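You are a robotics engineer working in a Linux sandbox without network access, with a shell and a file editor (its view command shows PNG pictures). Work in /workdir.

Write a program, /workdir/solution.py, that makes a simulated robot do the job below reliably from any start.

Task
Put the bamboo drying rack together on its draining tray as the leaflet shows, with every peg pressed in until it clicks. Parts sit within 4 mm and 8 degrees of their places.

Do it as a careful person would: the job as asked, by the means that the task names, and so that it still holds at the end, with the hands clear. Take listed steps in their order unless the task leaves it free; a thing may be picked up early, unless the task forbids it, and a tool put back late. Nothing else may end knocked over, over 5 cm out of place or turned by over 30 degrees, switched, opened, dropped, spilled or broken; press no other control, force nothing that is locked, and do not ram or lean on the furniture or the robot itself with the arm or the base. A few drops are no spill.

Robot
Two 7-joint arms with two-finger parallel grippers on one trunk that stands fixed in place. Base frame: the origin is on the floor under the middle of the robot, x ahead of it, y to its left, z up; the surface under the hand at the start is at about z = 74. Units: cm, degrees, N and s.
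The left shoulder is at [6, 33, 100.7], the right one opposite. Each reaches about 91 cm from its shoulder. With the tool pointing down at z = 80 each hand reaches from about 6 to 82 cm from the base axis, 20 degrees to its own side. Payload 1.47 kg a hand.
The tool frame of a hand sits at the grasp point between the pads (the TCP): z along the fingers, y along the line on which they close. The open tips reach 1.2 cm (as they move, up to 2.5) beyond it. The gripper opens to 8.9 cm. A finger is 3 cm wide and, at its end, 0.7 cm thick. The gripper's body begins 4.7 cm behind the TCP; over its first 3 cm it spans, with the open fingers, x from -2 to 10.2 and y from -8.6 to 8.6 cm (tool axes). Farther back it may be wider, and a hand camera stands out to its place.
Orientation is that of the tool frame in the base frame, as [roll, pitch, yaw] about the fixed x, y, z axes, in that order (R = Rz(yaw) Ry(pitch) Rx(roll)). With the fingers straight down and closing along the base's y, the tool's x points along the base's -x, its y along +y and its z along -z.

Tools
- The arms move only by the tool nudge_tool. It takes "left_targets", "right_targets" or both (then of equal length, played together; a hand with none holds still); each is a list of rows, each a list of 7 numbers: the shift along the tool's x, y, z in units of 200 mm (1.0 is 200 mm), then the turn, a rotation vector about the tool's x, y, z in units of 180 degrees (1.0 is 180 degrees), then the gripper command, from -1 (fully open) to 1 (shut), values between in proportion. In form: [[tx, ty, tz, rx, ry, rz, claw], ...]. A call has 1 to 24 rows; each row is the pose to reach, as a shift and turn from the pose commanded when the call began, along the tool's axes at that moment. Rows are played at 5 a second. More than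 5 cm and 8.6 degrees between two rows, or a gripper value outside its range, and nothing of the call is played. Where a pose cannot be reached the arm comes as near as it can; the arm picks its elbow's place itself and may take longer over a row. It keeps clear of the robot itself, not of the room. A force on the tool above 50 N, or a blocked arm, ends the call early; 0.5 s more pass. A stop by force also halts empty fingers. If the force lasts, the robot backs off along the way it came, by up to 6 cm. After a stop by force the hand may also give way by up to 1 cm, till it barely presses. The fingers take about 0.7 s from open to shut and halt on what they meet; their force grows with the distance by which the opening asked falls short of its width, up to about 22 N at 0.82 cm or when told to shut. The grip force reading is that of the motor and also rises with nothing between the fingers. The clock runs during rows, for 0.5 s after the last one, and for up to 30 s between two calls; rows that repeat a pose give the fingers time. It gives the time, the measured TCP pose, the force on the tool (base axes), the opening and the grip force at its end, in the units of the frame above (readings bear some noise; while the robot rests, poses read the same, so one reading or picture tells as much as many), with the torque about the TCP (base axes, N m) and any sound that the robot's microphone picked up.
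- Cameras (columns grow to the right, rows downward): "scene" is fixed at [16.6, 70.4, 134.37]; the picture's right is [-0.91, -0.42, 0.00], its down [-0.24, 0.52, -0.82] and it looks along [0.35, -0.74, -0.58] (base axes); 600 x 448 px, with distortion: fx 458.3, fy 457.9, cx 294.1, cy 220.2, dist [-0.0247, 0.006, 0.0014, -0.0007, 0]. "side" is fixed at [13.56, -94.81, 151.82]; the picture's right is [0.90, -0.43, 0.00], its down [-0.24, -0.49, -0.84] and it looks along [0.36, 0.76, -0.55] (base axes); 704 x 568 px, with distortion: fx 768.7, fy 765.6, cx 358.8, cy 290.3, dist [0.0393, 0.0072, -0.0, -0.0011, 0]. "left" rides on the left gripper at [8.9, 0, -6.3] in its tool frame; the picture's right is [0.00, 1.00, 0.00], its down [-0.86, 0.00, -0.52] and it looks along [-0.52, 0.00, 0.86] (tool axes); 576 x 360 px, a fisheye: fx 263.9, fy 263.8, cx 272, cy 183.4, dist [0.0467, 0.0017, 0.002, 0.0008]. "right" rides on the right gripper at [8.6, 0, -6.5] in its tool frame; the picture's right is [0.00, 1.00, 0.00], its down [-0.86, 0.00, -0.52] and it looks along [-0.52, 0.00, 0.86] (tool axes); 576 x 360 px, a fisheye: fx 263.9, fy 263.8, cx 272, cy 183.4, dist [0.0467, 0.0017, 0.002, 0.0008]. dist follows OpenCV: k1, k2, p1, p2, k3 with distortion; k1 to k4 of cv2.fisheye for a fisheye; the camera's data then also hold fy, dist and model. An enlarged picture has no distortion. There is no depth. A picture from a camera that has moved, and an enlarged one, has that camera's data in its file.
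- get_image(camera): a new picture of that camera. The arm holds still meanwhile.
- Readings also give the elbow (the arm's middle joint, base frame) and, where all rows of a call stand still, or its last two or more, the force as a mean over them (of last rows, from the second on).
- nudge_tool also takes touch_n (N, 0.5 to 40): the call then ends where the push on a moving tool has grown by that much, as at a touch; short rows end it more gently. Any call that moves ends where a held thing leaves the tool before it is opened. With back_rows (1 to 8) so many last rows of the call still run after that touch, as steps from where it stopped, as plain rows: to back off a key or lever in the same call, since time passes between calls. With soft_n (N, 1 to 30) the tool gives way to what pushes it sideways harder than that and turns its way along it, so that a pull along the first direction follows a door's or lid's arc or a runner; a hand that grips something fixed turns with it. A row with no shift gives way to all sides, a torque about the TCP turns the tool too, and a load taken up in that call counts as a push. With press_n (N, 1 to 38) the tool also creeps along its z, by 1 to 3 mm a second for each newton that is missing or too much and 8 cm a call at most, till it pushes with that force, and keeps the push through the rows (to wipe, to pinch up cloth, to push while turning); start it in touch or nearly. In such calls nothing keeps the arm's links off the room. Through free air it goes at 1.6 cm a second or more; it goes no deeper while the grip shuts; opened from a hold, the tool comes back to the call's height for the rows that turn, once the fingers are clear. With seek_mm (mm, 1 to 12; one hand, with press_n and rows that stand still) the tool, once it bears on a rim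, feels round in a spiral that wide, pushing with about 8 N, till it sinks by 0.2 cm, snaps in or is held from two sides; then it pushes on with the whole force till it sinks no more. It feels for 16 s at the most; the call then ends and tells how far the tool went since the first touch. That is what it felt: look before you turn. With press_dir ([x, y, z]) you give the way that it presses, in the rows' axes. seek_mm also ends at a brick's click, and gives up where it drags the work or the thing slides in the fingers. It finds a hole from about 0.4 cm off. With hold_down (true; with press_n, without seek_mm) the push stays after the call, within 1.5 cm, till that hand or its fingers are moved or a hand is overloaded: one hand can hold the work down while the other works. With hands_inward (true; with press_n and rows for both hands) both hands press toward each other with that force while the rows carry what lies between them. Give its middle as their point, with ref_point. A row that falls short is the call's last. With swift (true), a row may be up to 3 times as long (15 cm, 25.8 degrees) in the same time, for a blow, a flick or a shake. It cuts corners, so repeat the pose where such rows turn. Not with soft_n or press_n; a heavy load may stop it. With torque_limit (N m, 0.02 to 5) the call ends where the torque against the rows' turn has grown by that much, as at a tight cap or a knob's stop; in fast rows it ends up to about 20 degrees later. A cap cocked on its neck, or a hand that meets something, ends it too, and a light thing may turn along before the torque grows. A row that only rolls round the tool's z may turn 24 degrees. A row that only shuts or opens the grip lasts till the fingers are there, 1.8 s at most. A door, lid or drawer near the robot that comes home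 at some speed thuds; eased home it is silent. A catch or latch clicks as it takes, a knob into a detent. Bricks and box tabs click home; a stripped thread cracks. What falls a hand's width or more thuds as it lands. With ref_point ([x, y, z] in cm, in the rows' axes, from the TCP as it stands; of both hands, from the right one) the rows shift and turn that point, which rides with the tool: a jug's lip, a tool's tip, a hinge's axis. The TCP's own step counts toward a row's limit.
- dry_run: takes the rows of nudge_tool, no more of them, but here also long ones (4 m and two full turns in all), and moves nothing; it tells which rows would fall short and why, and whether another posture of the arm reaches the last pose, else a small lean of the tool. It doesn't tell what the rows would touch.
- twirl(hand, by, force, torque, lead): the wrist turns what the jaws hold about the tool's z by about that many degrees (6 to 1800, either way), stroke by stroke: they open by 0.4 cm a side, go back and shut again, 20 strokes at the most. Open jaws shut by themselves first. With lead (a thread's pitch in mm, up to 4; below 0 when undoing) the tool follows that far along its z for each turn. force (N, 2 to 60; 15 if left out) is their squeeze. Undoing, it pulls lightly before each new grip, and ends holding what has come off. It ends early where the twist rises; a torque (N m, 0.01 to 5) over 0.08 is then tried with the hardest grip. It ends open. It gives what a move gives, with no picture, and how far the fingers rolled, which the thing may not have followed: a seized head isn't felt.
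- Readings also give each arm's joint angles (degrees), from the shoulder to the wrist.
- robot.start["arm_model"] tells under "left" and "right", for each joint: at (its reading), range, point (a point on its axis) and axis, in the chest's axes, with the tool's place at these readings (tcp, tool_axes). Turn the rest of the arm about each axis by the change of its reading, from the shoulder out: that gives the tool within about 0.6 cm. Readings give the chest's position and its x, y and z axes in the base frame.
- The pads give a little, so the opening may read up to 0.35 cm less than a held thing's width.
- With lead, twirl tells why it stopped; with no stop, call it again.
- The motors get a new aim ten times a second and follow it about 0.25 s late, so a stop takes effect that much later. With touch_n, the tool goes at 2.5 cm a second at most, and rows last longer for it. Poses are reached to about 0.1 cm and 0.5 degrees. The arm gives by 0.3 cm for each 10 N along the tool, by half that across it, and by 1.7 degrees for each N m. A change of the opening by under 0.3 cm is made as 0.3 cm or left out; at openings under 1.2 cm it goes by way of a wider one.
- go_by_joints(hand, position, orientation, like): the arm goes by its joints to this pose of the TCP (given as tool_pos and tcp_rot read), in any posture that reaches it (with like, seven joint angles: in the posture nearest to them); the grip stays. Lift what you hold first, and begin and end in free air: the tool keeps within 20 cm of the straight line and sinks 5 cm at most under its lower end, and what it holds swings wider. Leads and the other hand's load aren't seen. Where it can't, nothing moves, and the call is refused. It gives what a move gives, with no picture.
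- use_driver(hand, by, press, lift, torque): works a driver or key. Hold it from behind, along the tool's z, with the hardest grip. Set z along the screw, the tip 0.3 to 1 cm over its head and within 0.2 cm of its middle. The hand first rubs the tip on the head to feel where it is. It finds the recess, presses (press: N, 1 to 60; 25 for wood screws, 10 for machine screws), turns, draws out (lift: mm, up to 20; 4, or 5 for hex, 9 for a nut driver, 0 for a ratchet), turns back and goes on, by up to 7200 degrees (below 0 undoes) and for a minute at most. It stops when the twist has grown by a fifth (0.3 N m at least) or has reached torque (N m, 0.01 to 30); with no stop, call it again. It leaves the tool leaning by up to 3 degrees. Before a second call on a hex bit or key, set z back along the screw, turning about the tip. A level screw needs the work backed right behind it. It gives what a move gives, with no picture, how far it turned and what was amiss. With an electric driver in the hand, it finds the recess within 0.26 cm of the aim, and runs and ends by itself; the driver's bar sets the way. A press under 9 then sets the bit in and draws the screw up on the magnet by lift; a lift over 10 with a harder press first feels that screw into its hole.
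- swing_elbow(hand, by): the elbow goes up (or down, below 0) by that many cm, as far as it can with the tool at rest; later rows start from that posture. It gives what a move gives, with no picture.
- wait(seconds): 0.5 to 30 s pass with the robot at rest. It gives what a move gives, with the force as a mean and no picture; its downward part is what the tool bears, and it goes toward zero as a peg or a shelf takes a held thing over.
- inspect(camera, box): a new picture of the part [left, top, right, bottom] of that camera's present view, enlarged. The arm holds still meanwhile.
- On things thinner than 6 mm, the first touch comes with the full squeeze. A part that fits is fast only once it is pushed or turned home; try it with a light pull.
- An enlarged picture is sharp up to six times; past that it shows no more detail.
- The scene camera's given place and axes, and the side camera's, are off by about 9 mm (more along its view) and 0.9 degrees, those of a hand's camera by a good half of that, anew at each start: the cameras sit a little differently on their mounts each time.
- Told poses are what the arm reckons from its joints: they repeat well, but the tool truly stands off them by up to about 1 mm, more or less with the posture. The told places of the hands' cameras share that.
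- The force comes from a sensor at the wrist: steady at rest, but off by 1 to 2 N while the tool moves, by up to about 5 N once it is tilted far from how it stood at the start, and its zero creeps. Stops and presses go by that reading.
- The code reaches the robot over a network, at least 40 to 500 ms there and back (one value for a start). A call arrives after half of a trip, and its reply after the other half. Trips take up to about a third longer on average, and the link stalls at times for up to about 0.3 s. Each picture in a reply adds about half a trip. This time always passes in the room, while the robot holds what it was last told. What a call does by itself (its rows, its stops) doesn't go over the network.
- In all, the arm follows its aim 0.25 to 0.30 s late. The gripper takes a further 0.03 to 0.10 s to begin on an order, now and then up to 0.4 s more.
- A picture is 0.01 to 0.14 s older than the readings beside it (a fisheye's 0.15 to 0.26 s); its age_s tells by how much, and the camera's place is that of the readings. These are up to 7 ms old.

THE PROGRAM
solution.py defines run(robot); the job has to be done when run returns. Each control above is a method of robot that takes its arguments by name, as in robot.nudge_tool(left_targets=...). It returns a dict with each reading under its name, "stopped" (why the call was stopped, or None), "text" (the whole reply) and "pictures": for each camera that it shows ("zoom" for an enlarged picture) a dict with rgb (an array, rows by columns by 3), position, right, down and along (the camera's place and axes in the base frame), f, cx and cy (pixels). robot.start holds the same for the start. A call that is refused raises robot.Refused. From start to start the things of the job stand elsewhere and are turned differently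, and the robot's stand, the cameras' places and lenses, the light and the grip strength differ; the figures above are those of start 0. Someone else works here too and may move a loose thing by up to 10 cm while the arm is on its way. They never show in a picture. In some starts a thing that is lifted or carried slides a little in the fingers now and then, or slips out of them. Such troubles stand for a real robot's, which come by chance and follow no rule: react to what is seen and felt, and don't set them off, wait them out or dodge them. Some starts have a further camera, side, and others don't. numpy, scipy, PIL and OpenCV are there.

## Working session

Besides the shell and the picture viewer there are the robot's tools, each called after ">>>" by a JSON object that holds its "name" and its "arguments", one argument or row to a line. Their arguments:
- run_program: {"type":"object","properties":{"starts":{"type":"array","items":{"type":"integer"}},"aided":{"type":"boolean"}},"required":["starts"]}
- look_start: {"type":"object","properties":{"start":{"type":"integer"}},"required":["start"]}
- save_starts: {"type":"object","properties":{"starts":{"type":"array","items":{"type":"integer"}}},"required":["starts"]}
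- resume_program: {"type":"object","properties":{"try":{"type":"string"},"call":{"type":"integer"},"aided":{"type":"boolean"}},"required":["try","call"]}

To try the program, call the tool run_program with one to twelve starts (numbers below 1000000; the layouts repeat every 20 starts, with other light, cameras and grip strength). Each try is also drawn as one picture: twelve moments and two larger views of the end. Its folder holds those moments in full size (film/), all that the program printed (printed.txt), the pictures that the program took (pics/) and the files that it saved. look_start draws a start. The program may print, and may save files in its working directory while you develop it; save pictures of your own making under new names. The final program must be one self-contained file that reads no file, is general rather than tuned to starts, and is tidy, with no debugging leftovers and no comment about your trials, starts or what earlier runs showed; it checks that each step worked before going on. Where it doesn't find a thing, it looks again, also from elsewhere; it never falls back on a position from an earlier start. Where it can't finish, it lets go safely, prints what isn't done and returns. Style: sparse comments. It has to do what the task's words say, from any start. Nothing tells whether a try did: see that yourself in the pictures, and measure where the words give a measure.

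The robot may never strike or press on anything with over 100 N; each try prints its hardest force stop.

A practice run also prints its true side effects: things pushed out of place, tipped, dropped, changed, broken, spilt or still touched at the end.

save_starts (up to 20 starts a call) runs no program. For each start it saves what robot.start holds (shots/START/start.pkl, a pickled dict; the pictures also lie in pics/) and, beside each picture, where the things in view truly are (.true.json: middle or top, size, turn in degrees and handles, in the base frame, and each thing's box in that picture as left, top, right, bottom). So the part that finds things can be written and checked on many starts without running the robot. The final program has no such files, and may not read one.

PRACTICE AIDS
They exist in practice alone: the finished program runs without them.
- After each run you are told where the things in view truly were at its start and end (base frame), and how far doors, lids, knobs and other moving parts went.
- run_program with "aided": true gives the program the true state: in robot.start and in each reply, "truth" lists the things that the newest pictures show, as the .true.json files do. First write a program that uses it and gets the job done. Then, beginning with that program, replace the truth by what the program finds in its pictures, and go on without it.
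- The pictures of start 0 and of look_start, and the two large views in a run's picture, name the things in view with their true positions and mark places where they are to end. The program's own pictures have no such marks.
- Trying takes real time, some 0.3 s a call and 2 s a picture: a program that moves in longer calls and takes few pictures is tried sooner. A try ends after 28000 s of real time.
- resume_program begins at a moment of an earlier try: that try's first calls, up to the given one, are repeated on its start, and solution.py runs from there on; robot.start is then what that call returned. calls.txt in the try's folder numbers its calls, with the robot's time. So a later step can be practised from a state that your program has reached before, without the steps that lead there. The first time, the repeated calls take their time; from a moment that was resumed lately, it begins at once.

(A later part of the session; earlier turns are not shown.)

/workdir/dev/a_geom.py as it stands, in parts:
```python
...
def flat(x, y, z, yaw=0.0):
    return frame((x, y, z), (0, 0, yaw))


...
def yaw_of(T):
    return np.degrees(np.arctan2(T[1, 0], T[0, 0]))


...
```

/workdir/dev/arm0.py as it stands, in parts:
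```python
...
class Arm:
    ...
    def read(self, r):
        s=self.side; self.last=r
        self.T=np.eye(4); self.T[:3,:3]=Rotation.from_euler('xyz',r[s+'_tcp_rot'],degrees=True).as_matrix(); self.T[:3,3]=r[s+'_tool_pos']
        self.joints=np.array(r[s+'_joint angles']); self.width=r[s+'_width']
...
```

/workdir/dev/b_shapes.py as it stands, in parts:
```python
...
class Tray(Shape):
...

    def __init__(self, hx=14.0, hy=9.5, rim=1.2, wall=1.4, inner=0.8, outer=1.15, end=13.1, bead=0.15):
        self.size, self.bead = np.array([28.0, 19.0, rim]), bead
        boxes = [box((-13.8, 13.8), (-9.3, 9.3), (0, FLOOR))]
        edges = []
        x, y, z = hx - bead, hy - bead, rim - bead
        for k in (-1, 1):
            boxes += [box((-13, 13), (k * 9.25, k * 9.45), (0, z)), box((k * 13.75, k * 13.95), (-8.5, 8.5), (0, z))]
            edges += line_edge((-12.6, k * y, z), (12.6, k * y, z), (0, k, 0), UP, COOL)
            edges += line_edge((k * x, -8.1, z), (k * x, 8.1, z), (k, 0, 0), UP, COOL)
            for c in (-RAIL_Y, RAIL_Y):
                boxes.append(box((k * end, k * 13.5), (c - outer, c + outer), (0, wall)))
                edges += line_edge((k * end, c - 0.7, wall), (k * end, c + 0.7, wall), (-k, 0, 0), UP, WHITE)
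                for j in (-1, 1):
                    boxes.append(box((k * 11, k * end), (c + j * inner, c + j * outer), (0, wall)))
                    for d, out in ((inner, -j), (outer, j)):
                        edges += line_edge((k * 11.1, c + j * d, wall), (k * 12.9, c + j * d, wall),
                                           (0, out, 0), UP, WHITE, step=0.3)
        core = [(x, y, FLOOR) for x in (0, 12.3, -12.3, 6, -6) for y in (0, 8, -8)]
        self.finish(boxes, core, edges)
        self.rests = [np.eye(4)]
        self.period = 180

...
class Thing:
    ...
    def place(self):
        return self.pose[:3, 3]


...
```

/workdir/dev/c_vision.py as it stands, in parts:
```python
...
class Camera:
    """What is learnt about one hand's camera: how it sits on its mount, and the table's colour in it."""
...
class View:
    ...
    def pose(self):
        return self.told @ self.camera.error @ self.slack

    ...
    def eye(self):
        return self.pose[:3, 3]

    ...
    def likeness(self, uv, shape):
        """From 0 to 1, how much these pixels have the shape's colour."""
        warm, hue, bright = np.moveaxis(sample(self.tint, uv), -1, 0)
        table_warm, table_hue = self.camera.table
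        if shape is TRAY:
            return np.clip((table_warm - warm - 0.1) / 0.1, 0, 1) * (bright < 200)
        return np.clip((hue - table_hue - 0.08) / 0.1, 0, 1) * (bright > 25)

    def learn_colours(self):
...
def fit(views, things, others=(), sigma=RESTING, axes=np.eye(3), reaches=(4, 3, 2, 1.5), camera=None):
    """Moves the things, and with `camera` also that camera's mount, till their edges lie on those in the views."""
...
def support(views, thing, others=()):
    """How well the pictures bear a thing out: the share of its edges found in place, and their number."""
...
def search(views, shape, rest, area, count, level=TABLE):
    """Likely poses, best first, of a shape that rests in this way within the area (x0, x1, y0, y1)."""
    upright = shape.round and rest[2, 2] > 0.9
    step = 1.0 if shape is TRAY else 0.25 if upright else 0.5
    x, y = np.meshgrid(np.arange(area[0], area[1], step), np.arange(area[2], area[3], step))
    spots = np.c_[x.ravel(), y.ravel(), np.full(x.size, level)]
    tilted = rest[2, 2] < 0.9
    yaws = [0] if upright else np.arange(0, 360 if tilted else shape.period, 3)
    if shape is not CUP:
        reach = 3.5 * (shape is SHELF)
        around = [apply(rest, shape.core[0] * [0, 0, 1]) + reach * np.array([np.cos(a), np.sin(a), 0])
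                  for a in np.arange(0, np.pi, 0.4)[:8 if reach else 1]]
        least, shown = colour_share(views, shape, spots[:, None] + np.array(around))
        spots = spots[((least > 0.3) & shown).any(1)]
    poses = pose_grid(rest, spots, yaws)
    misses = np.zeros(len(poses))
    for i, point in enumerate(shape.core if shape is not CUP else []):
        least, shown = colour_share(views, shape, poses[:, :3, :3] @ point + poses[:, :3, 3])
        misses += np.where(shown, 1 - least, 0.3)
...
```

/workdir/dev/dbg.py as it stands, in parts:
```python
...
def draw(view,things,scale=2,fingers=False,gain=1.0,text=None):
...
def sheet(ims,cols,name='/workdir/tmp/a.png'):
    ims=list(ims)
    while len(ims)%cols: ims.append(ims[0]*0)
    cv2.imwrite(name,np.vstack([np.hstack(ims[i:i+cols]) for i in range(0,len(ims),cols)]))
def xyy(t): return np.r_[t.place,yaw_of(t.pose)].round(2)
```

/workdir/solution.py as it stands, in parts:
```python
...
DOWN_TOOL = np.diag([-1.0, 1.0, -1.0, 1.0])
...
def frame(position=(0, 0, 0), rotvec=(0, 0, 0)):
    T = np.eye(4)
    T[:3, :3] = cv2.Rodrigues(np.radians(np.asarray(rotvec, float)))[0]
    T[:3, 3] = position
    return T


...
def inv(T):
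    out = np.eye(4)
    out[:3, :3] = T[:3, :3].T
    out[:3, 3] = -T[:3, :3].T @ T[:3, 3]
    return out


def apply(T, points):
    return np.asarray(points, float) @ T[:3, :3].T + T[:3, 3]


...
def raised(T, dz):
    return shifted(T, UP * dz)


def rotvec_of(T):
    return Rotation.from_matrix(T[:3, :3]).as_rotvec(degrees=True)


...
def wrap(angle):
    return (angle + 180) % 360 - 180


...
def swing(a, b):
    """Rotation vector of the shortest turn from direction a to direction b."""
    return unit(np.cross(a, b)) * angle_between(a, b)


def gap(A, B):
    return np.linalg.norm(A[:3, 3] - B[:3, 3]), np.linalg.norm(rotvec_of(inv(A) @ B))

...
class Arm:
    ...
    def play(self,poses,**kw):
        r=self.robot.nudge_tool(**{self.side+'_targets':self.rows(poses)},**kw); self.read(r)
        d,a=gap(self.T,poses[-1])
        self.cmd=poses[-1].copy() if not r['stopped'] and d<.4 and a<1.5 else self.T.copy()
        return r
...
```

View /workdir/start0/pics/000_scene.png

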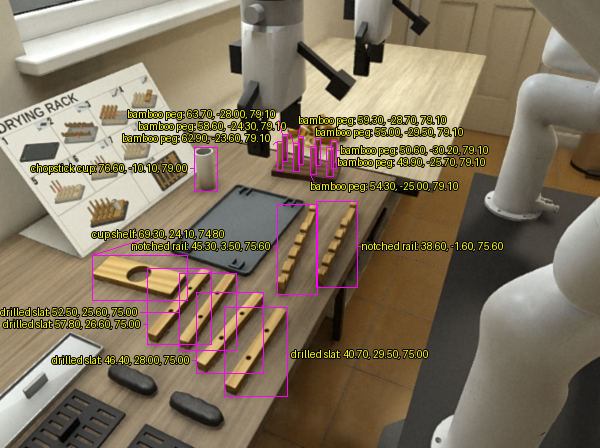

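```bash
cd /workdir; ls tmp runs/006_start3 runs/006_start3/pics shots/0 shots/0/pics; cat shots/0/pics/000_scene.true.json | head -c 1500; sed -i 's/def __init__(self, hx=14.0, hy=9.5, rim=1.2, wall=1.4, inner=0.8, outer=1.15, end=13.1, bead=0.15):/def __init__(self, hx=14.036, hy=9.518, rim=1.40, wall=1.52, inner=0.796, outer=1.107, end=13.126, bead=0.175):/' dev/b_shapes.py
```

```text
runs/006_start3:
calls.txt
film
film.png
log.pkl
pics
printed.txt
solution.py

runs/006_start3/pics:
000_left.json
000_left.png
000_right.json
000_right.png
000_scene.json
000_scene.png
000_side.json
000_side.png
006_left.json
006_left.png
008_left.json
008_left.png
011_left.json
011_left.png
013_left.json
013_left.png
017_right.json
017_right.png
020_right.json
020_right.png
022_right.json
022_right.png
025_right.json
025_right.png

shots/0:
pics
start.pkl

shots/0/pics:
000_left.json
000_left.png
000_left.true.json
000_right.json
000_right.png
000_right.true.json
000_scene.json
000_scene.png
000_scene.true.json
000_side.json
000_side.png
000_side.true.json

tmp:
a.png
b.png
cal.py
left0.png
left1.png
mL.npy
mounts.py
ortho.py
right0.png
right1.png
scene0.png
scene1.png
sheet.py
t1.py
{"time_s": 0.0, "things": [{"name": "notched rail", "centre": [38.6, -1.6, 75.6], "size": [26.0, 1.4, 3.2], "yaw": -85.0, "tilt": 0, "foot_top_z": [74.0, 77.2], "box": [316, 201, 357, 287]}, {"name": "notched rail", "centre": [45.3, 3.5, 75.6], "size": [26.0, 1.4, 3.2], "yaw": -81.0, "tilt": 0, "foot_top_z": [74.0, 77.2], "box": [277, 204, 317, 294]}, {"name": "drilled slat", "centre": [40.7, 29.5, 75.0], "size": [1.8, 17.0, 2.0], "yaw": -1.0, "tilt": 0, "foot_top_z": [74.0, 76.0], "box": [224, 307, 287, 396]}, {"name": "drilled slat", "centre": [46.4, 28.0, 75.0], "size": [1.8, 17.0, 2.0], "yaw": -3.0,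 "tilt": 0, "foot_top_z": [74.0, 76.0], "box": [196, 292, 263, 373]}, {"name": "drilled slat", "centre": [52.5, 25.6, 75.0], "size": [1.8, 17.0, 2.0], "yaw": 4.0, "tilt": 0, "foot_top_z": [74.0, 76.0], "box": [179, 273, 236, 350]}, {"name": "drilled slat", "centre": [57.8, 26.6, 75.0], "size": [1.8, 17.0, 2.0], "yaw": 2.0, "tilt": 0, "foot_top_z": [74.0, 76.0], "box": [147, 268, 211, 344]}, {"name": "cup shelf", "centre": [69.3, 24.1, 74.8], "size": [5.6, 17.0, 1.6], "yaw": -84.0, "tilt": 0, "foot_top_z": [74.0, 75.6], "box": [92, 255, 187, 300]}, {"name": "chopstick cup", "centre": [76.6, -10.1, 79.0], "size": [4.4, 4.4, 10.0], "yaw": -35.0, "tilt": 0, "foot_top_z": [74.0, 84.0], "box": [194, 147, 217, 191]}, {"name": "bamboo peg", "centre": [49.9, -25.7, 79.1], "size": [1.3, 1.3, 8.5], "yaw": -81.0, "tilt": 0, "foot_top_z": [74.9, 83.4], "box": [326, 147, 333, 176]}, {"name":
```

```bash
cd /workdir; export OMP_NUM_THREADS=1 OPENBLAS_NUM_THREADS=1; cat > tmp/t2.py <<'E'
exec(open('dev/dbg.py').read())
ims=[]
for s in (3,4,8,15):
    log=pickle.load(open(f'runs/006_start{s}/log.pkl','rb'))['log']
    for side in ('left','right'):
        cam=Camera()
        V=[View(p,cam,T,w) for sd,T,p,w in log if sd==side]
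        cam.table=V[0].learn_colours()
        print(s,side,[v.learn_colours().round(2) for v in V])
        t0=time.time()
        F=search(V[:1],TRAY,flat(0,0,0,0),(48,78,-14,14),3)
        print('  search',round(time.time()-t0,2),[np.r_[f[:2,3],yaw_of(f)].round(1) for f in F])
        t=Thing(TRAY,F[0])
        fit(V[:1],[t],sigma=np.array([1,1,1,2,2,5]),reaches=(8,6,4,3,2))
        print('  ',xyy(t),support(V[:1],t))
        ims.append(draw(V[0],[t],scale=1,text=f'{s} {side}'))
sheet(ims,2)
E
python tmp/t2.py
```

```text
3 left [array([0.37, 0.23], dtype=float32), array([0.37, 0.23], dtype=float32), array([0.38, 0.24], dtype=float32), array([0.39, 0.24], dtype=float32)]
  search 0.13 [array([60.,  1., 90.]), array([60.,  3., 90.]), array([60., -1., 90.])]
   [59.86  1.36 74.05 89.79] (np.float32(1.0), 161)
3 right [array([0.39, 0.23], dtype=float32), array([0.37, 0.22], dtype=float32), array([0.38, 0.23], dtype=float32), array([0.4 , 0.24], dtype=float32)]
  search 0.07 [array([59.,  1., 90.]), array([59., -1., 93.]), array([59.,  3., 93.])]
   [59.21  0.77 73.73 90.09] (np.float32(0.98990774), 177)
4 left [array([0.42, 0.23], dtype=float32), array([0.45, 0.25], dtype=float32), array([0.43, 0.24], dtype=float32), array([0.46, 0.26], dtype=float32)]
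  search 0.06 [array([71.,  7., 87.]), array([73.,  7., 93.]), array([71.,  9., 87.])]
   [70.2   7.17 75.4  89.59] (np.float32(1.0), 152)
4 right [array([0.41, 0.23], dtype=float32), array([0.39, 0.21], dtype=float32), array([0.45, 0.25], dtype=float32), array([0.44, 0.24], dtype=float32)]
  search 0.04 [array([70.,  5., 90.]), array([70.,  8., 90.]), array([ 74.,  10., 177.])]
   [69.84  5.26 74.17 89.55] (np.float32(0.93710124), 114)
8 left [array([0.37, 0.23], dtype=float32), array([0.38, 0.23], dtype=float32), array([0.37, 0.23], dtype=float32), array([0.39, 0.24], dtype=float32)]
  search 0.05 []Traceback (most recent call last):
  File "/workdir/tmp/t2.py", line 13, in <module>
    t=Thing(TRAY,F[0])
                 ~^^^
IndexError: list index out of range
```

```bash
cd /workdir; export OMP_NUM_THREADS=1 OPENBLAS_NUM_THREADS=1; cat > tmp/t3.py <<'E'
exec(open('dev/dbg.py').read())
log=pickle.load(open(f'runs/006_start8/log.pkl','rb'))['log']
cam=Camera()
V=[View(p,cam,T,w) for sd,T,p,w in log]
cam.table=V[0].learn_colours()
ims=[]
for v in V[:2]+V[4:6]:
    im=draw(v,[],scale=1)
    x,y=np.meshgrid(np.arange(576.),np.arange(360.)); uv=np.dstack([x,y])
    L=v.likeness(uv,TRAY); B=v.likeness(uv,SLAT)
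    ims+= [im,(np.dstack([L,B,v.clear*.3])*255).astype(np.uint8)]
sheet(ims,2)
E
python tmp/t3.py
```

```text
(no output)
```

View /workdir/tmp/a.png

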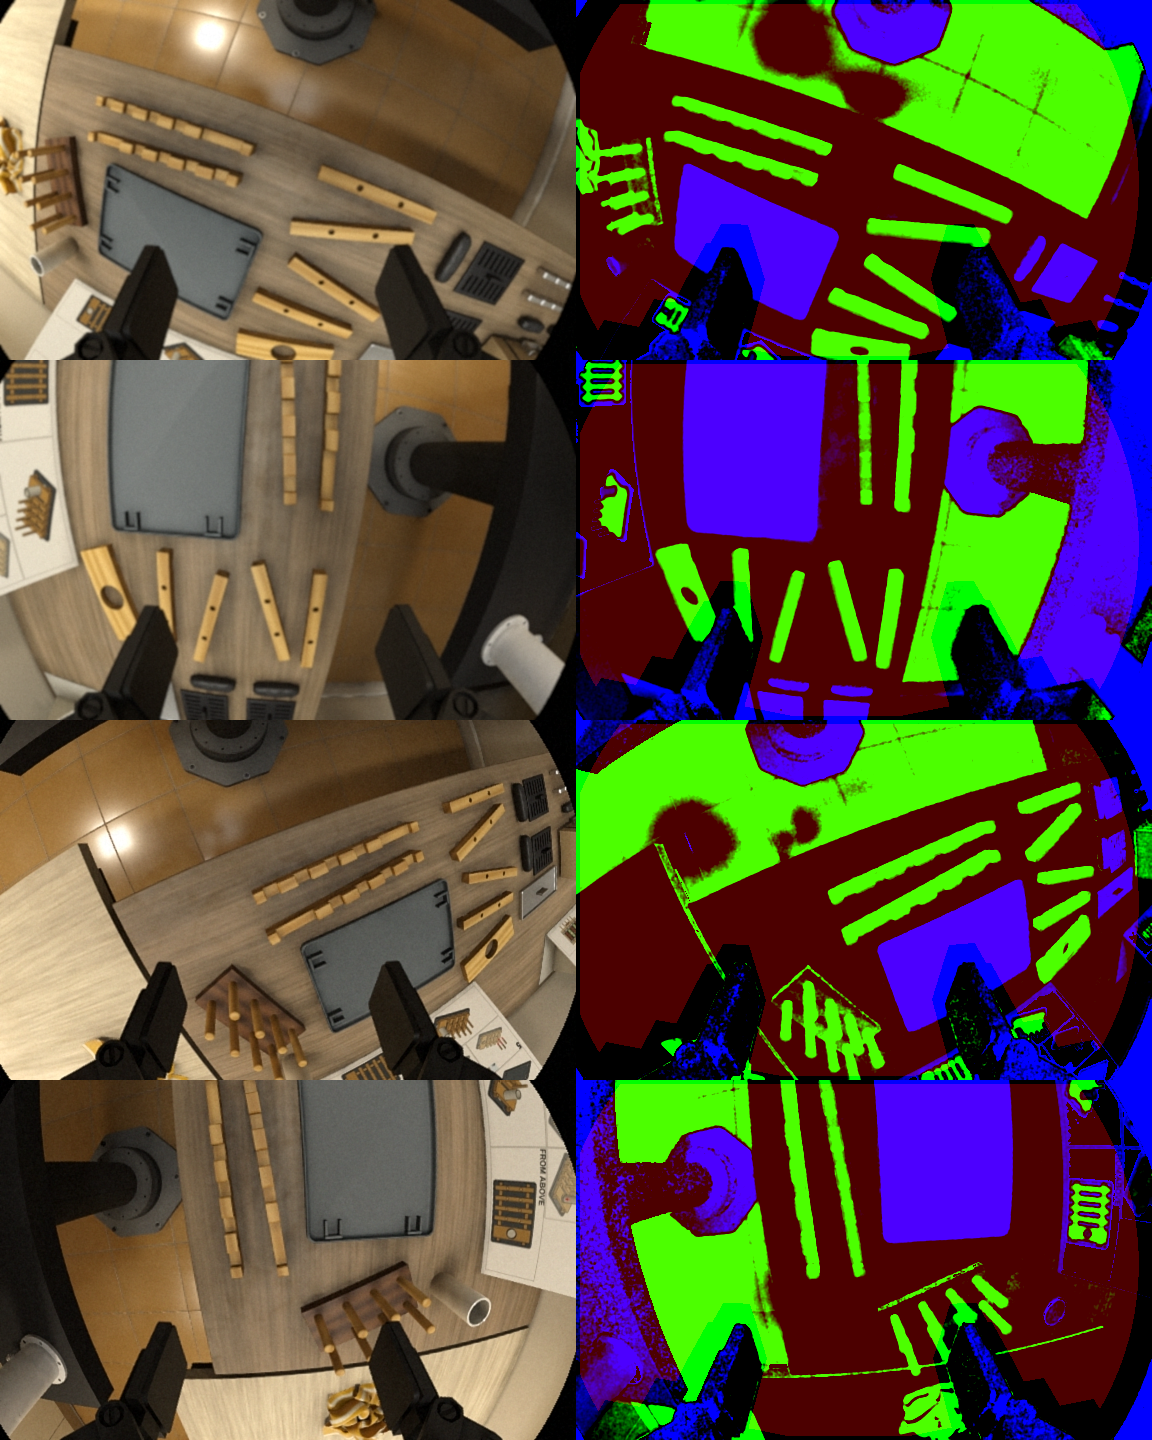

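```bash
cd /workdir; export OMP_NUM_THREADS=1 OPENBLAS_NUM_THREADS=1; cat runs/006_start4/printed.txt | cut -c1-250; python - <<'E'
import pickle,numpy as np
np.set_printoptions(precision=2,suppress=True,linewidth=200)
s=pickle.load(open('shots/0/start.pkl','rb'))
print(s.keys())
for side in ('left','right'):
    m=s['arm_model'][side]
    for k in m: print(side,k,np.array(m[k]).round(2).tolist())
for i in range(20):
    s=pickle.load(open(f'shots/{i}/start.pkl','rb'))
    print(i,s['left_tool_pos'],s['left_joint angles'],s['right_tool_pos'],s['right_joint angles'],s['chest position'])
E
```

```text
T0 1798159003.5747893
64.88100478747398 24.678738000000003 7.598117916837892 1.0 -1.0 (np.float64(24.459947355255217), np.float64(-159.77345094436367)) [  38.3  -19.6  -15.7  126.3   -5.5   72.8 -154.8] (np.float64(10.493494303973712), np.float64(-140.1432116792006)) [-26
right 39 t 9.2 err [-0.02 -0.05 -0.02] [-0.17 -0.1   0.1 ] reach [ 27.  133.1] J [  15.5  -36.7  -20.7  131.7  -12.4   83.2 -120. ] el [-6.61, -38.41, 127.11] None
left 5 t 10.8 err [ 0.03 -0.02 -0.  ] [ 0.04  0.03 -0.13] reach [  15.3 -139.2] J [  34.2    7.3  -24.1  102.7   19.5   82.1 -154.8] el [14.21, 30.0, 129.2] None
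left 11 t 13.9 err [ 0.03 -0.06 -0.01] [-0.17  0.23  0.18] reach [ 15.5 -62.8] J [ 41.3   9.  -23.  103.4  15.6  63.2 -73.4] el [14.41, 28.42, 128.9] None
left 11 t 16.9 err [-0.02 -0.07  0.  ] [-0.15 -0.05 -0.17] reach [23.5 10. ] J [ 47.1   1.9 -23.3 124.3  -2.8  29.7  12. ] el [11.51, 30.18, 129.81] None
left 13 t 20.4 err [0.05 0.02 0.  ] [0.05 0.09 0.13] reach [21.4 94.1] J [ 39.   -3.6 -23.7 118.9  -6.3  55.9  98.9] el [9.59, 32.8, 130.19] None
left 12 t 23.6 err [ 0.    0.   -0.06] [0.  0.1 0. ] reach [ 27.  -13.1] J [ 38.3 -44.1 -35.  130.7 -23.5  88.1  12.5] el [-5.7, 46.1, 124.72] None
right 8 t 26.0 err [ 0.    0.05 -0.  ] [-0.23  0.09  0.09] reach [ 15.3 139.2] J [  32.5    7.3  -22.2  102.6   19.2   82.1 -154.4] el [14.29, -30.09, 129.19] None
right 11 t 29.3 err [-0.02  0.02 -0.03] [-0.14  0.05 -0.22] reach [15.5 62.8] J [ 39.7   8.7 -21.1 103.7  14.9  62.9 -72.9] el [14.42, -28.5, 128.87] None
right 11 t 32.5 err [-0.01  0.04  0.05] [-0.01  0.22  0.13] reach [ 23.6 -10. ] J [ 45.4   2.  -21.6 124.   -2.8  30.2  11.9] el [11.49, -30.21, 129.79] None
right 13 t 35.9 err [ 0.01 -0.01 -0.04] [ 0.22 -0.28 -0.11] reach [ 21.4 -94.1] J [ 37.5  -3.8 -22.2 119.4  -6.2  55.4  98.8] el [9.5, -32.78, 130.29] None
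right 12 t 39.1 err [-0.07 -0.01 -0.06] [ 0.  -0.  -0.2] reach [27.  13.1] J [ 43.6 -47.  -37.6 130.4 -26.5  89.9  16.1] el [-5.3, -48.1, 123.7] None
T1 1798159059.2121813 55.63739275932312
dict_keys(['stopped', 'text', 'time', 'left_tool_pos', 'left_tcp_rot', 'left_ft_force', 'left_wrist_torque', 'left_width', 'left_grip_force', 'left_joint angles', 'left_elbow', 'right_tool_pos', 'right_tcp_rot', 'right_ft_force', 'right_wrist_torque', 'right_width', 'right_grip_force', 'right_joint angles', 'right_elbow', 'chest position', 'chest axes', 'pictures', 'arm_model'])
left at [38.88, -16.85, -14.21, 116.45, -4.14, 79.95, -154.0]
left range [[-175.0, 175.0], [-116.0, 118.0], [-175.0, 175.0], [-3.0, 181.0], [-175.0, 175.0], [-95.0, 178.0], [-175.0, 175.0]]
left point [[6.0, 33.0, 0.0], [6.0, 33.0, 0.0], [-0.61, 38.33, 28.04], [3.99, 36.28, 29.52], [35.76, 21.42, 31.15], [35.76, 21.42, 31.15], [42.59, 18.09, 21.44]]
left axis [[0.0, 0.0, -1.0], [0.63, 0.78, 0.0], [0.23, -0.18, -0.96], [0.43, 0.9, -0.07], [-0.89, 0.43, 0.17], [0.44, 0.9, -0.0], [0.0, 0.0, 1.0]]Traceback (most recent call last):
  File "<stdin>", line 7, in <module>
numpy._core._exceptions._UFuncOutputCastingError: Cannot cast ufunc 'multiply' output from dtype('float64') to dtype('bool') with casting rule 'same_kind'
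```

```bash
cd /workdir; export OMP_NUM_THREADS=1 OPENBLAS_NUM_THREADS=1; python - <<'E'
import pickle,numpy as np
s=pickle.load(open('shots/0/start.pkl','rb'))
for side in ('left','right'):
    m=s['arm_model'][side]
    for k in m: print(side,k,m[k])
for i in range(20):
    s=pickle.load(open(f'shots/{i}/start.pkl','rb'))
    print(i,s['left_tool_pos'],s['left_joint angles'],s['right_tool_pos'],s['right_joint angles'])
E
```

```text
left at [38.88, -16.85, -14.21, 116.45, -4.14, 79.95, -154.0]
left range [[-175.0, 175.0], [-116.0, 118.0], [-175.0, 175.0], [-3.0, 181.0], [-175.0, 175.0], [-95.0, 178.0], [-175.0, 175.0]]
left point [[6.0, 33.0, 0.0], [6.0, 33.0, 0.0], [-0.61, 38.33, 28.04], [3.99, 36.28, 29.52], [35.76, 21.42, 31.15], [35.76, 21.42, 31.15], [42.59, 18.09, 21.44]]
left axis [[0.0, 0.0, -1.0], [0.6277, 0.7784, 0.0], [0.2257, -0.182, -0.957], [0.4256, 0.9021, -0.0712], [-0.8851, 0.4314, 0.1747], [0.4381, 0.8989, -0.0001], [0.0002, 0.0, 1.0]]
left slides [False, False, False, False, False, False, False]
left tcp [42.59, 18.09, 6.46]
left tool_axes [[-1.0, -0.0003, 0.0002], [-0.0003, 1.0, 0.0], [-0.0002, 0.0, -1.0]]
right at [78.91, -33.91, -45.37, 120.69, -23.56, 85.0, -138.97]
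right range [[-175.0, 175.0], [-116.0, 118.0], [-175.0, 175.0], [-3.0, 181.0], [-175.0, 175.0], [-95.0, 178.0], [-175.0, 175.0]]
right point [[6.0, -33.0, 0.0], [6.0, -33.0, 0.0], [2.86, -49.04, 24.32], [7.11, -46.76, 26.37], [35.35, -26.29, 30.49], [35.35, -26.29, 30.49], [41.1, -21.31, 20.79]]
right axis [[0.0, 0.0, 1.0], [-0.9813, 0.1924, 0.0], [-0.1073, -0.5475, 0.8299], [-0.5757, 0.7147, 0.3971], [0.7518, 0.6537, -0.0866], [-0.6562, 0.7545, -0.0013], [0.0013, -0.0006, -1.0]]
right slides [False, False, False, False, False, False, False]
right tcp [41.12, -21.32, 5.81]
right tool_axes [[-1.0, 0.0003, -0.0013], [0.0003, 1.0, -0.0006], [0.0013, -0.0006, -1.0]]
0 [42.59, 18.09, 107.15] [38.9, -16.9, -14.2, 116.5, -4.1, 80.0, -154.0] [41.11, -21.3, 106.51] [78.9, -33.9, -45.4, 120.7, -23.6, 85.0, -139.0]
1 [42.56, 18.22, 106.36] [38.9, -17.1, -14.5, 118.0, -4.3, 78.6, -154.1] [56.95, -32.33, 98.24] [110.9, -42.7, -88.3, 103.0, -43.3, 81.6, -148.9]
2 [42.52, 18.3, 104.06] [39.1, -17.2, -15.0, 121.8, -4.5, 74.9, -154.0] [44.37, -12.95, 98.99] [41.7, -7.9, -13.4, 121.5, -2.0, 66.3, -150.8]
3 [44.49, 12.8, 100.55] [47.7, -8.4, -18.9, 119.2, -2.9, 68.8, -149.9] [34.52, -61.08, 99.4] [-41.1, -14.2, -3.2, 127.2, -0.8, 67.0, 136.1]
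4 [41.77, 19.96, 102.54] [38.3, -19.6, -15.7, 126.3, -5.5, 72.8, -154.8] [45.65, -66.08, 107.95] [-26.6, 7.9, -14.5, 89.3, 2.0, 83.2, 138.7]
5 [48.39, 24.09, 101.41] [35.8, -9.2, -22.4, 118.3, -3.7, 70.2, -165.0] [37.93, -9.46, 106.49] [48.2, -16.4, -10.2, 117.4, -2.9, 78.7, -141.1]
6 [54.15, 19.82, 97.84] [122.1, -31.4, -92.4, 107.2, -32.9, 74.0, -140.6] [43.2, -16.54, 103.78] [82.7, -23.4, -49.6, 119.3, -18.1, 77.0, -140.3]
7 [37.45, 11.45, 108.1] [60.6, -20.5, -21.4, 117.2, -7.4, 82.1, -138.5] [40.29, -22.77, 107.51] [77.6, -36.9, -43.8, 120.8, -24.6, 87.9, -139.0]
8 [43.91, 14.53, 101.33] [40.0, -10.8, -12.9, 120.6, -2.6, 70.2, -151.8] [48.27, -28.79, 98.23] [80.3, -25.6, -65.7, 123.1, -24.7, 69.9, -154.1]
9 [44.62, 12.27, 104.54] [41.0, -8.1, -11.9, 112.7, -1.7, 75.3, -150.3] [47.65, -28.84, 101.97] [70.1, -22.4, -55.7, 119.7, -19.1, 74.3, -158.1]
10 [43.31, 16.23, 102.58] [39.7, -13.8, -13.9, 121.2, -3.4, 72.2, -152.9] [41.84, -19.94, 105.09] [80.8, -31.5, -47.5, 121.3, -23.0, 81.8, -138.5]
11 [45.93, 19.21, 105.13] [69.3, -16.1, -44.1, 114.6, -11.4, 77.4, -151.1] [44.27, -13.54, 99.86] [53.0, -9.7, -24.4, 121.2, -4.3, 67.7, -149.5]
12 [43.77, 14.98, 106.81] [65.2, -14.7, -34.7, 112.7, -8.4, 79.6, -147.1] [47.83, -19.13, 97.69] [76.9, -10.5, -55.5, 121.5, -9.6, 64.8, -154.0]
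13 [44.79, 11.92, 99.54] [31.6, -6.4, -2.9, 119.2, -0.2, 67.1, -151.3] [52.27, -31.54, 103.41] [-83.6, 33.8, 104.1, 107.5, -32.9, 83.0, -152.2]
14 [43.83, 14.87, 105.91] [40.4, -12.0, -13.2, 114.2, -2.8, 77.4, -151.9] [44.34, -13.25, 100.91] [53.6, -9.6, -24.6, 119.4, -4.3, 69.4, -149.2]
15 [42.28, 18.81, 106.04] [38.7, -18.1, -14.7, 119.3, -4.6, 78.2, -154.4] [57.88, -22.92, 98.66] [-53.7, 40.4, 86.0, 98.2, -40.8, 81.2, -141.4]
16 [54.21, 32.62, 97.6] [103.8, -43.8, -82.6, 109.9, -44.1, 80.7, -147.3] [43.06, -16.92, 104.91] [84.7, -25.4, -50.3, 117.9, -19.7, 79.5, -139.1]
17 [38.94, 4.17, 104.73] [35.4, -8.1, 5.4, 112.5, 0.8, 75.6, -139.4] [45.59, -36.33, 99.42] [75.9, -43.9, -62.9, 125.1, -38.7, 81.1, -151.5]
18 [38.43, 7.59, 106.33] [43.4, -13.0, -4.7, 114.8, -1.2, 78.3, -140.8] [43.8, -30.46, 105.71] [68.5, -34.3, -49.0, 120.4, -25.4, 84.3, -152.5]
19 [51.32, 19.24, 97.61] [9.8, 0.5, 7.2, 114.9, 0.0, 64.6, -163.0] [44.88, -29.43, 101.02] [69.2, -30.7, -52.9, 125.7, -24.9, 75.5, -152.8]
```

```bash
cd /workdir; export OMP_NUM_THREADS=1 OPENBLAS_NUM_THREADS=1; cat > dev/d_arm.py <<'E'


# ---------------------------------------------------------------- moving

OPEN = 8.87
TWIST_LIMIT = 158


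class Arm:
    def __init__(self, robot, side):
        self.robot, self.side = robot, side
        self.sign = 1 if side == "left" else -1
        start = robot.start
        model = start["arm_model"][side]
        points = np.array(model["point"])
        self.shoulder = points[1] @ np.array(start["chest axes"]) + start["chest position"]
        self.span = np.linalg.norm(points[3] - points[1]) + np.linalg.norm(points[4] - points[3])
        wrist = (points[5] - model["tcp"]) @ np.array(model["tool_axes"]).T
        self.wrist_back, self.wrist_aside = -wrist[2], np.hypot(*wrist[:2])
        self.camera = Camera()
        self.read(start)
        self.aim, self.settled, self.opening = self.pose, 1, OPEN
        self.mount = inv(self.pose) @ View(start["pictures"][side], self.camera, self.pose, self.width).told

    def read(self, reply):
        self.pose = frame(reply[self.side + "_tool_pos"])
        self.pose[:3, :3] = Rotation.from_euler("xyz", reply[self.side + "_tcp_rot"], degrees=True).as_matrix()
        self.joints = np.array(reply[self.side + "_joint angles"])
        self.width = reply[self.side + "_width"]
        self.force = np.array(reply[self.side + "_ft_force"])

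    def reach(self, tool):
        """How much of the arm's stretch is left at this pose, and about how far its last joint is turned."""
        x, y, z = apply(inv(tool), self.shoulder)
        spare = self.span - np.hypot(np.hypot(x, y) - self.wrist_aside, z + self.wrist_back)
        return spare, np.degrees(np.arctan2(-y, -x))

    def path(self, start, goal, twist):
        """Straight steps to the goal, rolling the way round that the wrist allows."""
        lean = swing(start[:3, 2], goal[:3, 2])
        leant = frame(rotvec=lean) @ start
        leant[:3, 3] = goal[:3, 3]
        roll = rotvec_of(inv(leant) @ goal)[2]
        wanted = twist + wrap(self.reach(leant)[1] - twist) - self.reach(goal)[1]
        roll += 360 * round((wanted - roll) / 360)
        shift = goal[:3, 3] - start[:3, 3]
        n = int(np.ceil(max(1, np.linalg.norm(shift) / 4, np.hypot(np.linalg.norm(lean), roll) / 8)))
        steps = []
        for t in np.arange(1, n + 1) / n:
            steps.append(frame(rotvec=lean * t) @ start @ frame(rotvec=(0, 0, roll * t)))
            steps[-1][:3, 3] = start[:3, 3] + shift * t
        return steps

    def route(self, goals):
        twist = self.reach(self.aim)[1]
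        twist += 360 * round((self.sign * self.joints[6] - twist) / 360)
        steps = [self.aim]
        for goal in goals:
            steps += self.path(steps[-1], goal, twist)
            twist = self.reach(goal)[1]
        return steps[1:]

    def play(self, steps, **options):
        changes = [inv(self.aim) @ step for step in steps]
        rows = [[*d[:3, 3] / 20, *rotvec_of(d) / 180, 1 - 2 * self.opening / OPEN] for d in changes]
        reply = self.robot.nudge_tool(**{self.side + "_targets": np.array(rows).tolist()}, **options)
        self.read(reply)
        distance, angle = gap(self.pose, steps[-1])
        if reply["stopped"] or "press_n" in options or distance > 0.4 or angle > 1.5:
            self.aim, self.settled = self.pose, 0
        else:
            self.aim = steps[-1]
        return reply

    def move(self, *goals, **options):
        """Goes through the goals; tells whether it got there without a stop."""
        steps = self.route(goals) + [goals[-1]]
        for part in np.array_split(steps, np.ceil(len(steps) / 24)):
            if self.play(part, **options)["stopped"]:
                return False
        # Rows count from the commanded pose, which after a stop is known only through the readings.
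        self.settled += 1
        miss = inv(self.aim) @ self.pose
        self.aim = self.aim @ frame(miss[:3, 3] / self.settled, rotvec_of(miss) / self.settled)
        distance, angle = gap(self.pose, goals[-1])
        return distance < 0.6 and angle < 2.5

    def grip(self, opening):
        self.opening = opening
        self.play([self.aim] * 2)

    def look(self):
        picture = self.robot.get_image(camera=self.side)["pictures"][self.side]
        return View(picture, self.camera, self.pose, self.width)

    def facing_down_at(self, eye, target, heading):
        """The tool pose that puts the camera at `eye`, looking at the target."""
        camera = flat(*eye, heading) @ DOWN_TOOL
        camera[:3, :3] = camera[:3, :3] @ self.mount[:3, :3]
        camera[:3, :3] = frame(rotvec=swing(camera[:3, 2], np.subtract(target, eye)))[:3, :3] @ camera[:3, :3]
        return camera @ inv(self.mount)

    def park(self):
        """Takes the hand out of the way and brings the elbow back up if it has wandered."""
        home = flat(38, 42 * self.sign, TABLE + 32, 90 * self.sign) @ DOWN_TOOL
        self.move(raised(self.aim, max(0, TABLE + 24 - self.aim[2, 3])), home)
        if abs(self.joints[2]) > 35:
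            x, y, _ = home[:3, 3] - self.shoulder
            like = [-self.sign * np.degrees(np.arctan2(y, x)), -25, 0, 125, 0, 80, self.sign * self.reach(home)[1]]
            orientation = Rotation.from_matrix(home[:3, :3]).as_euler("xyz", degrees=True)
            try:
                self.read(self.robot.go_by_joints(hand=self.side, position=home[:3, 3].tolist(),
                                                  orientation=orientation.tolist(), like=np.array(like).tolist()))
                self.aim, self.settled = self.pose, 0
            except self.robot.Refused:
                pass
E
python - <<'E'
import re
s=open('dev/c_vision.py').read()
s=s.replace('''        reach = 3.5 * (shape is SHELF)
''','''        reach = {SHELF: 3.5, TRAY: 7.0}.get(shape, 0)
''')
open('dev/c_vision.py','w').write(s)
E
cat > dev/x_survey.py <<'E'

import pickle
def run(robot):
    arms=[Arm(robot,'left'),Arm(robot,'right')]; log=[]
    def shot(a):
        v=a.look(); log.append((a.side,a.pose.copy(),v.lens,a.width)); print(a.side,a.joints,np.round(a.reach(a.pose),1)); return v
    for a in arms[::-1]:
        print('before',a.joints); a.park(); print('parked',a.joints,a.pose[:3,3])
    for a in arms:
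        s=a.sign
        print(a.move(a.facing_down_at((46,14*s,109),(56,10*s,74),25*s)))
        v=shot(a); a.camera.table=v.learn_colours()
        F=search([v],TRAY,np.eye(4),(45,82,-18,18),1)
        t=Thing(TRAY,F[0]); fit([v],[t],sigma=np.array([1,1,1,2,2,5]),reaches=(8,6,4,3,2))
        print('tray',t.place,yaw_of(t.pose),support([v],t))
        o=np.r_[t.place[:2],74]
        for cam,at,psi in [((-4,3,34),(-4,15,0),95),((2,10,32),(-2,10,0),165),((-6,29,32),(-4,11,0),255)]:
            print(a.move(a.facing_down_at(o+np.array(cam)*[1,s,1],o+np.array(at)*[1,s,1],psi*s))); shot(a)
        a.park(); print('parked',a.joints)
    pickle.dump(dict(log=log),open('log.pkl','wb'))
E
cat dev/a_*.py dev/b_*.py dev/c_*.py dev/d_*.py dev/x_survey.py > solution.py; python -c "import solution"
```

```text
(no output)
```

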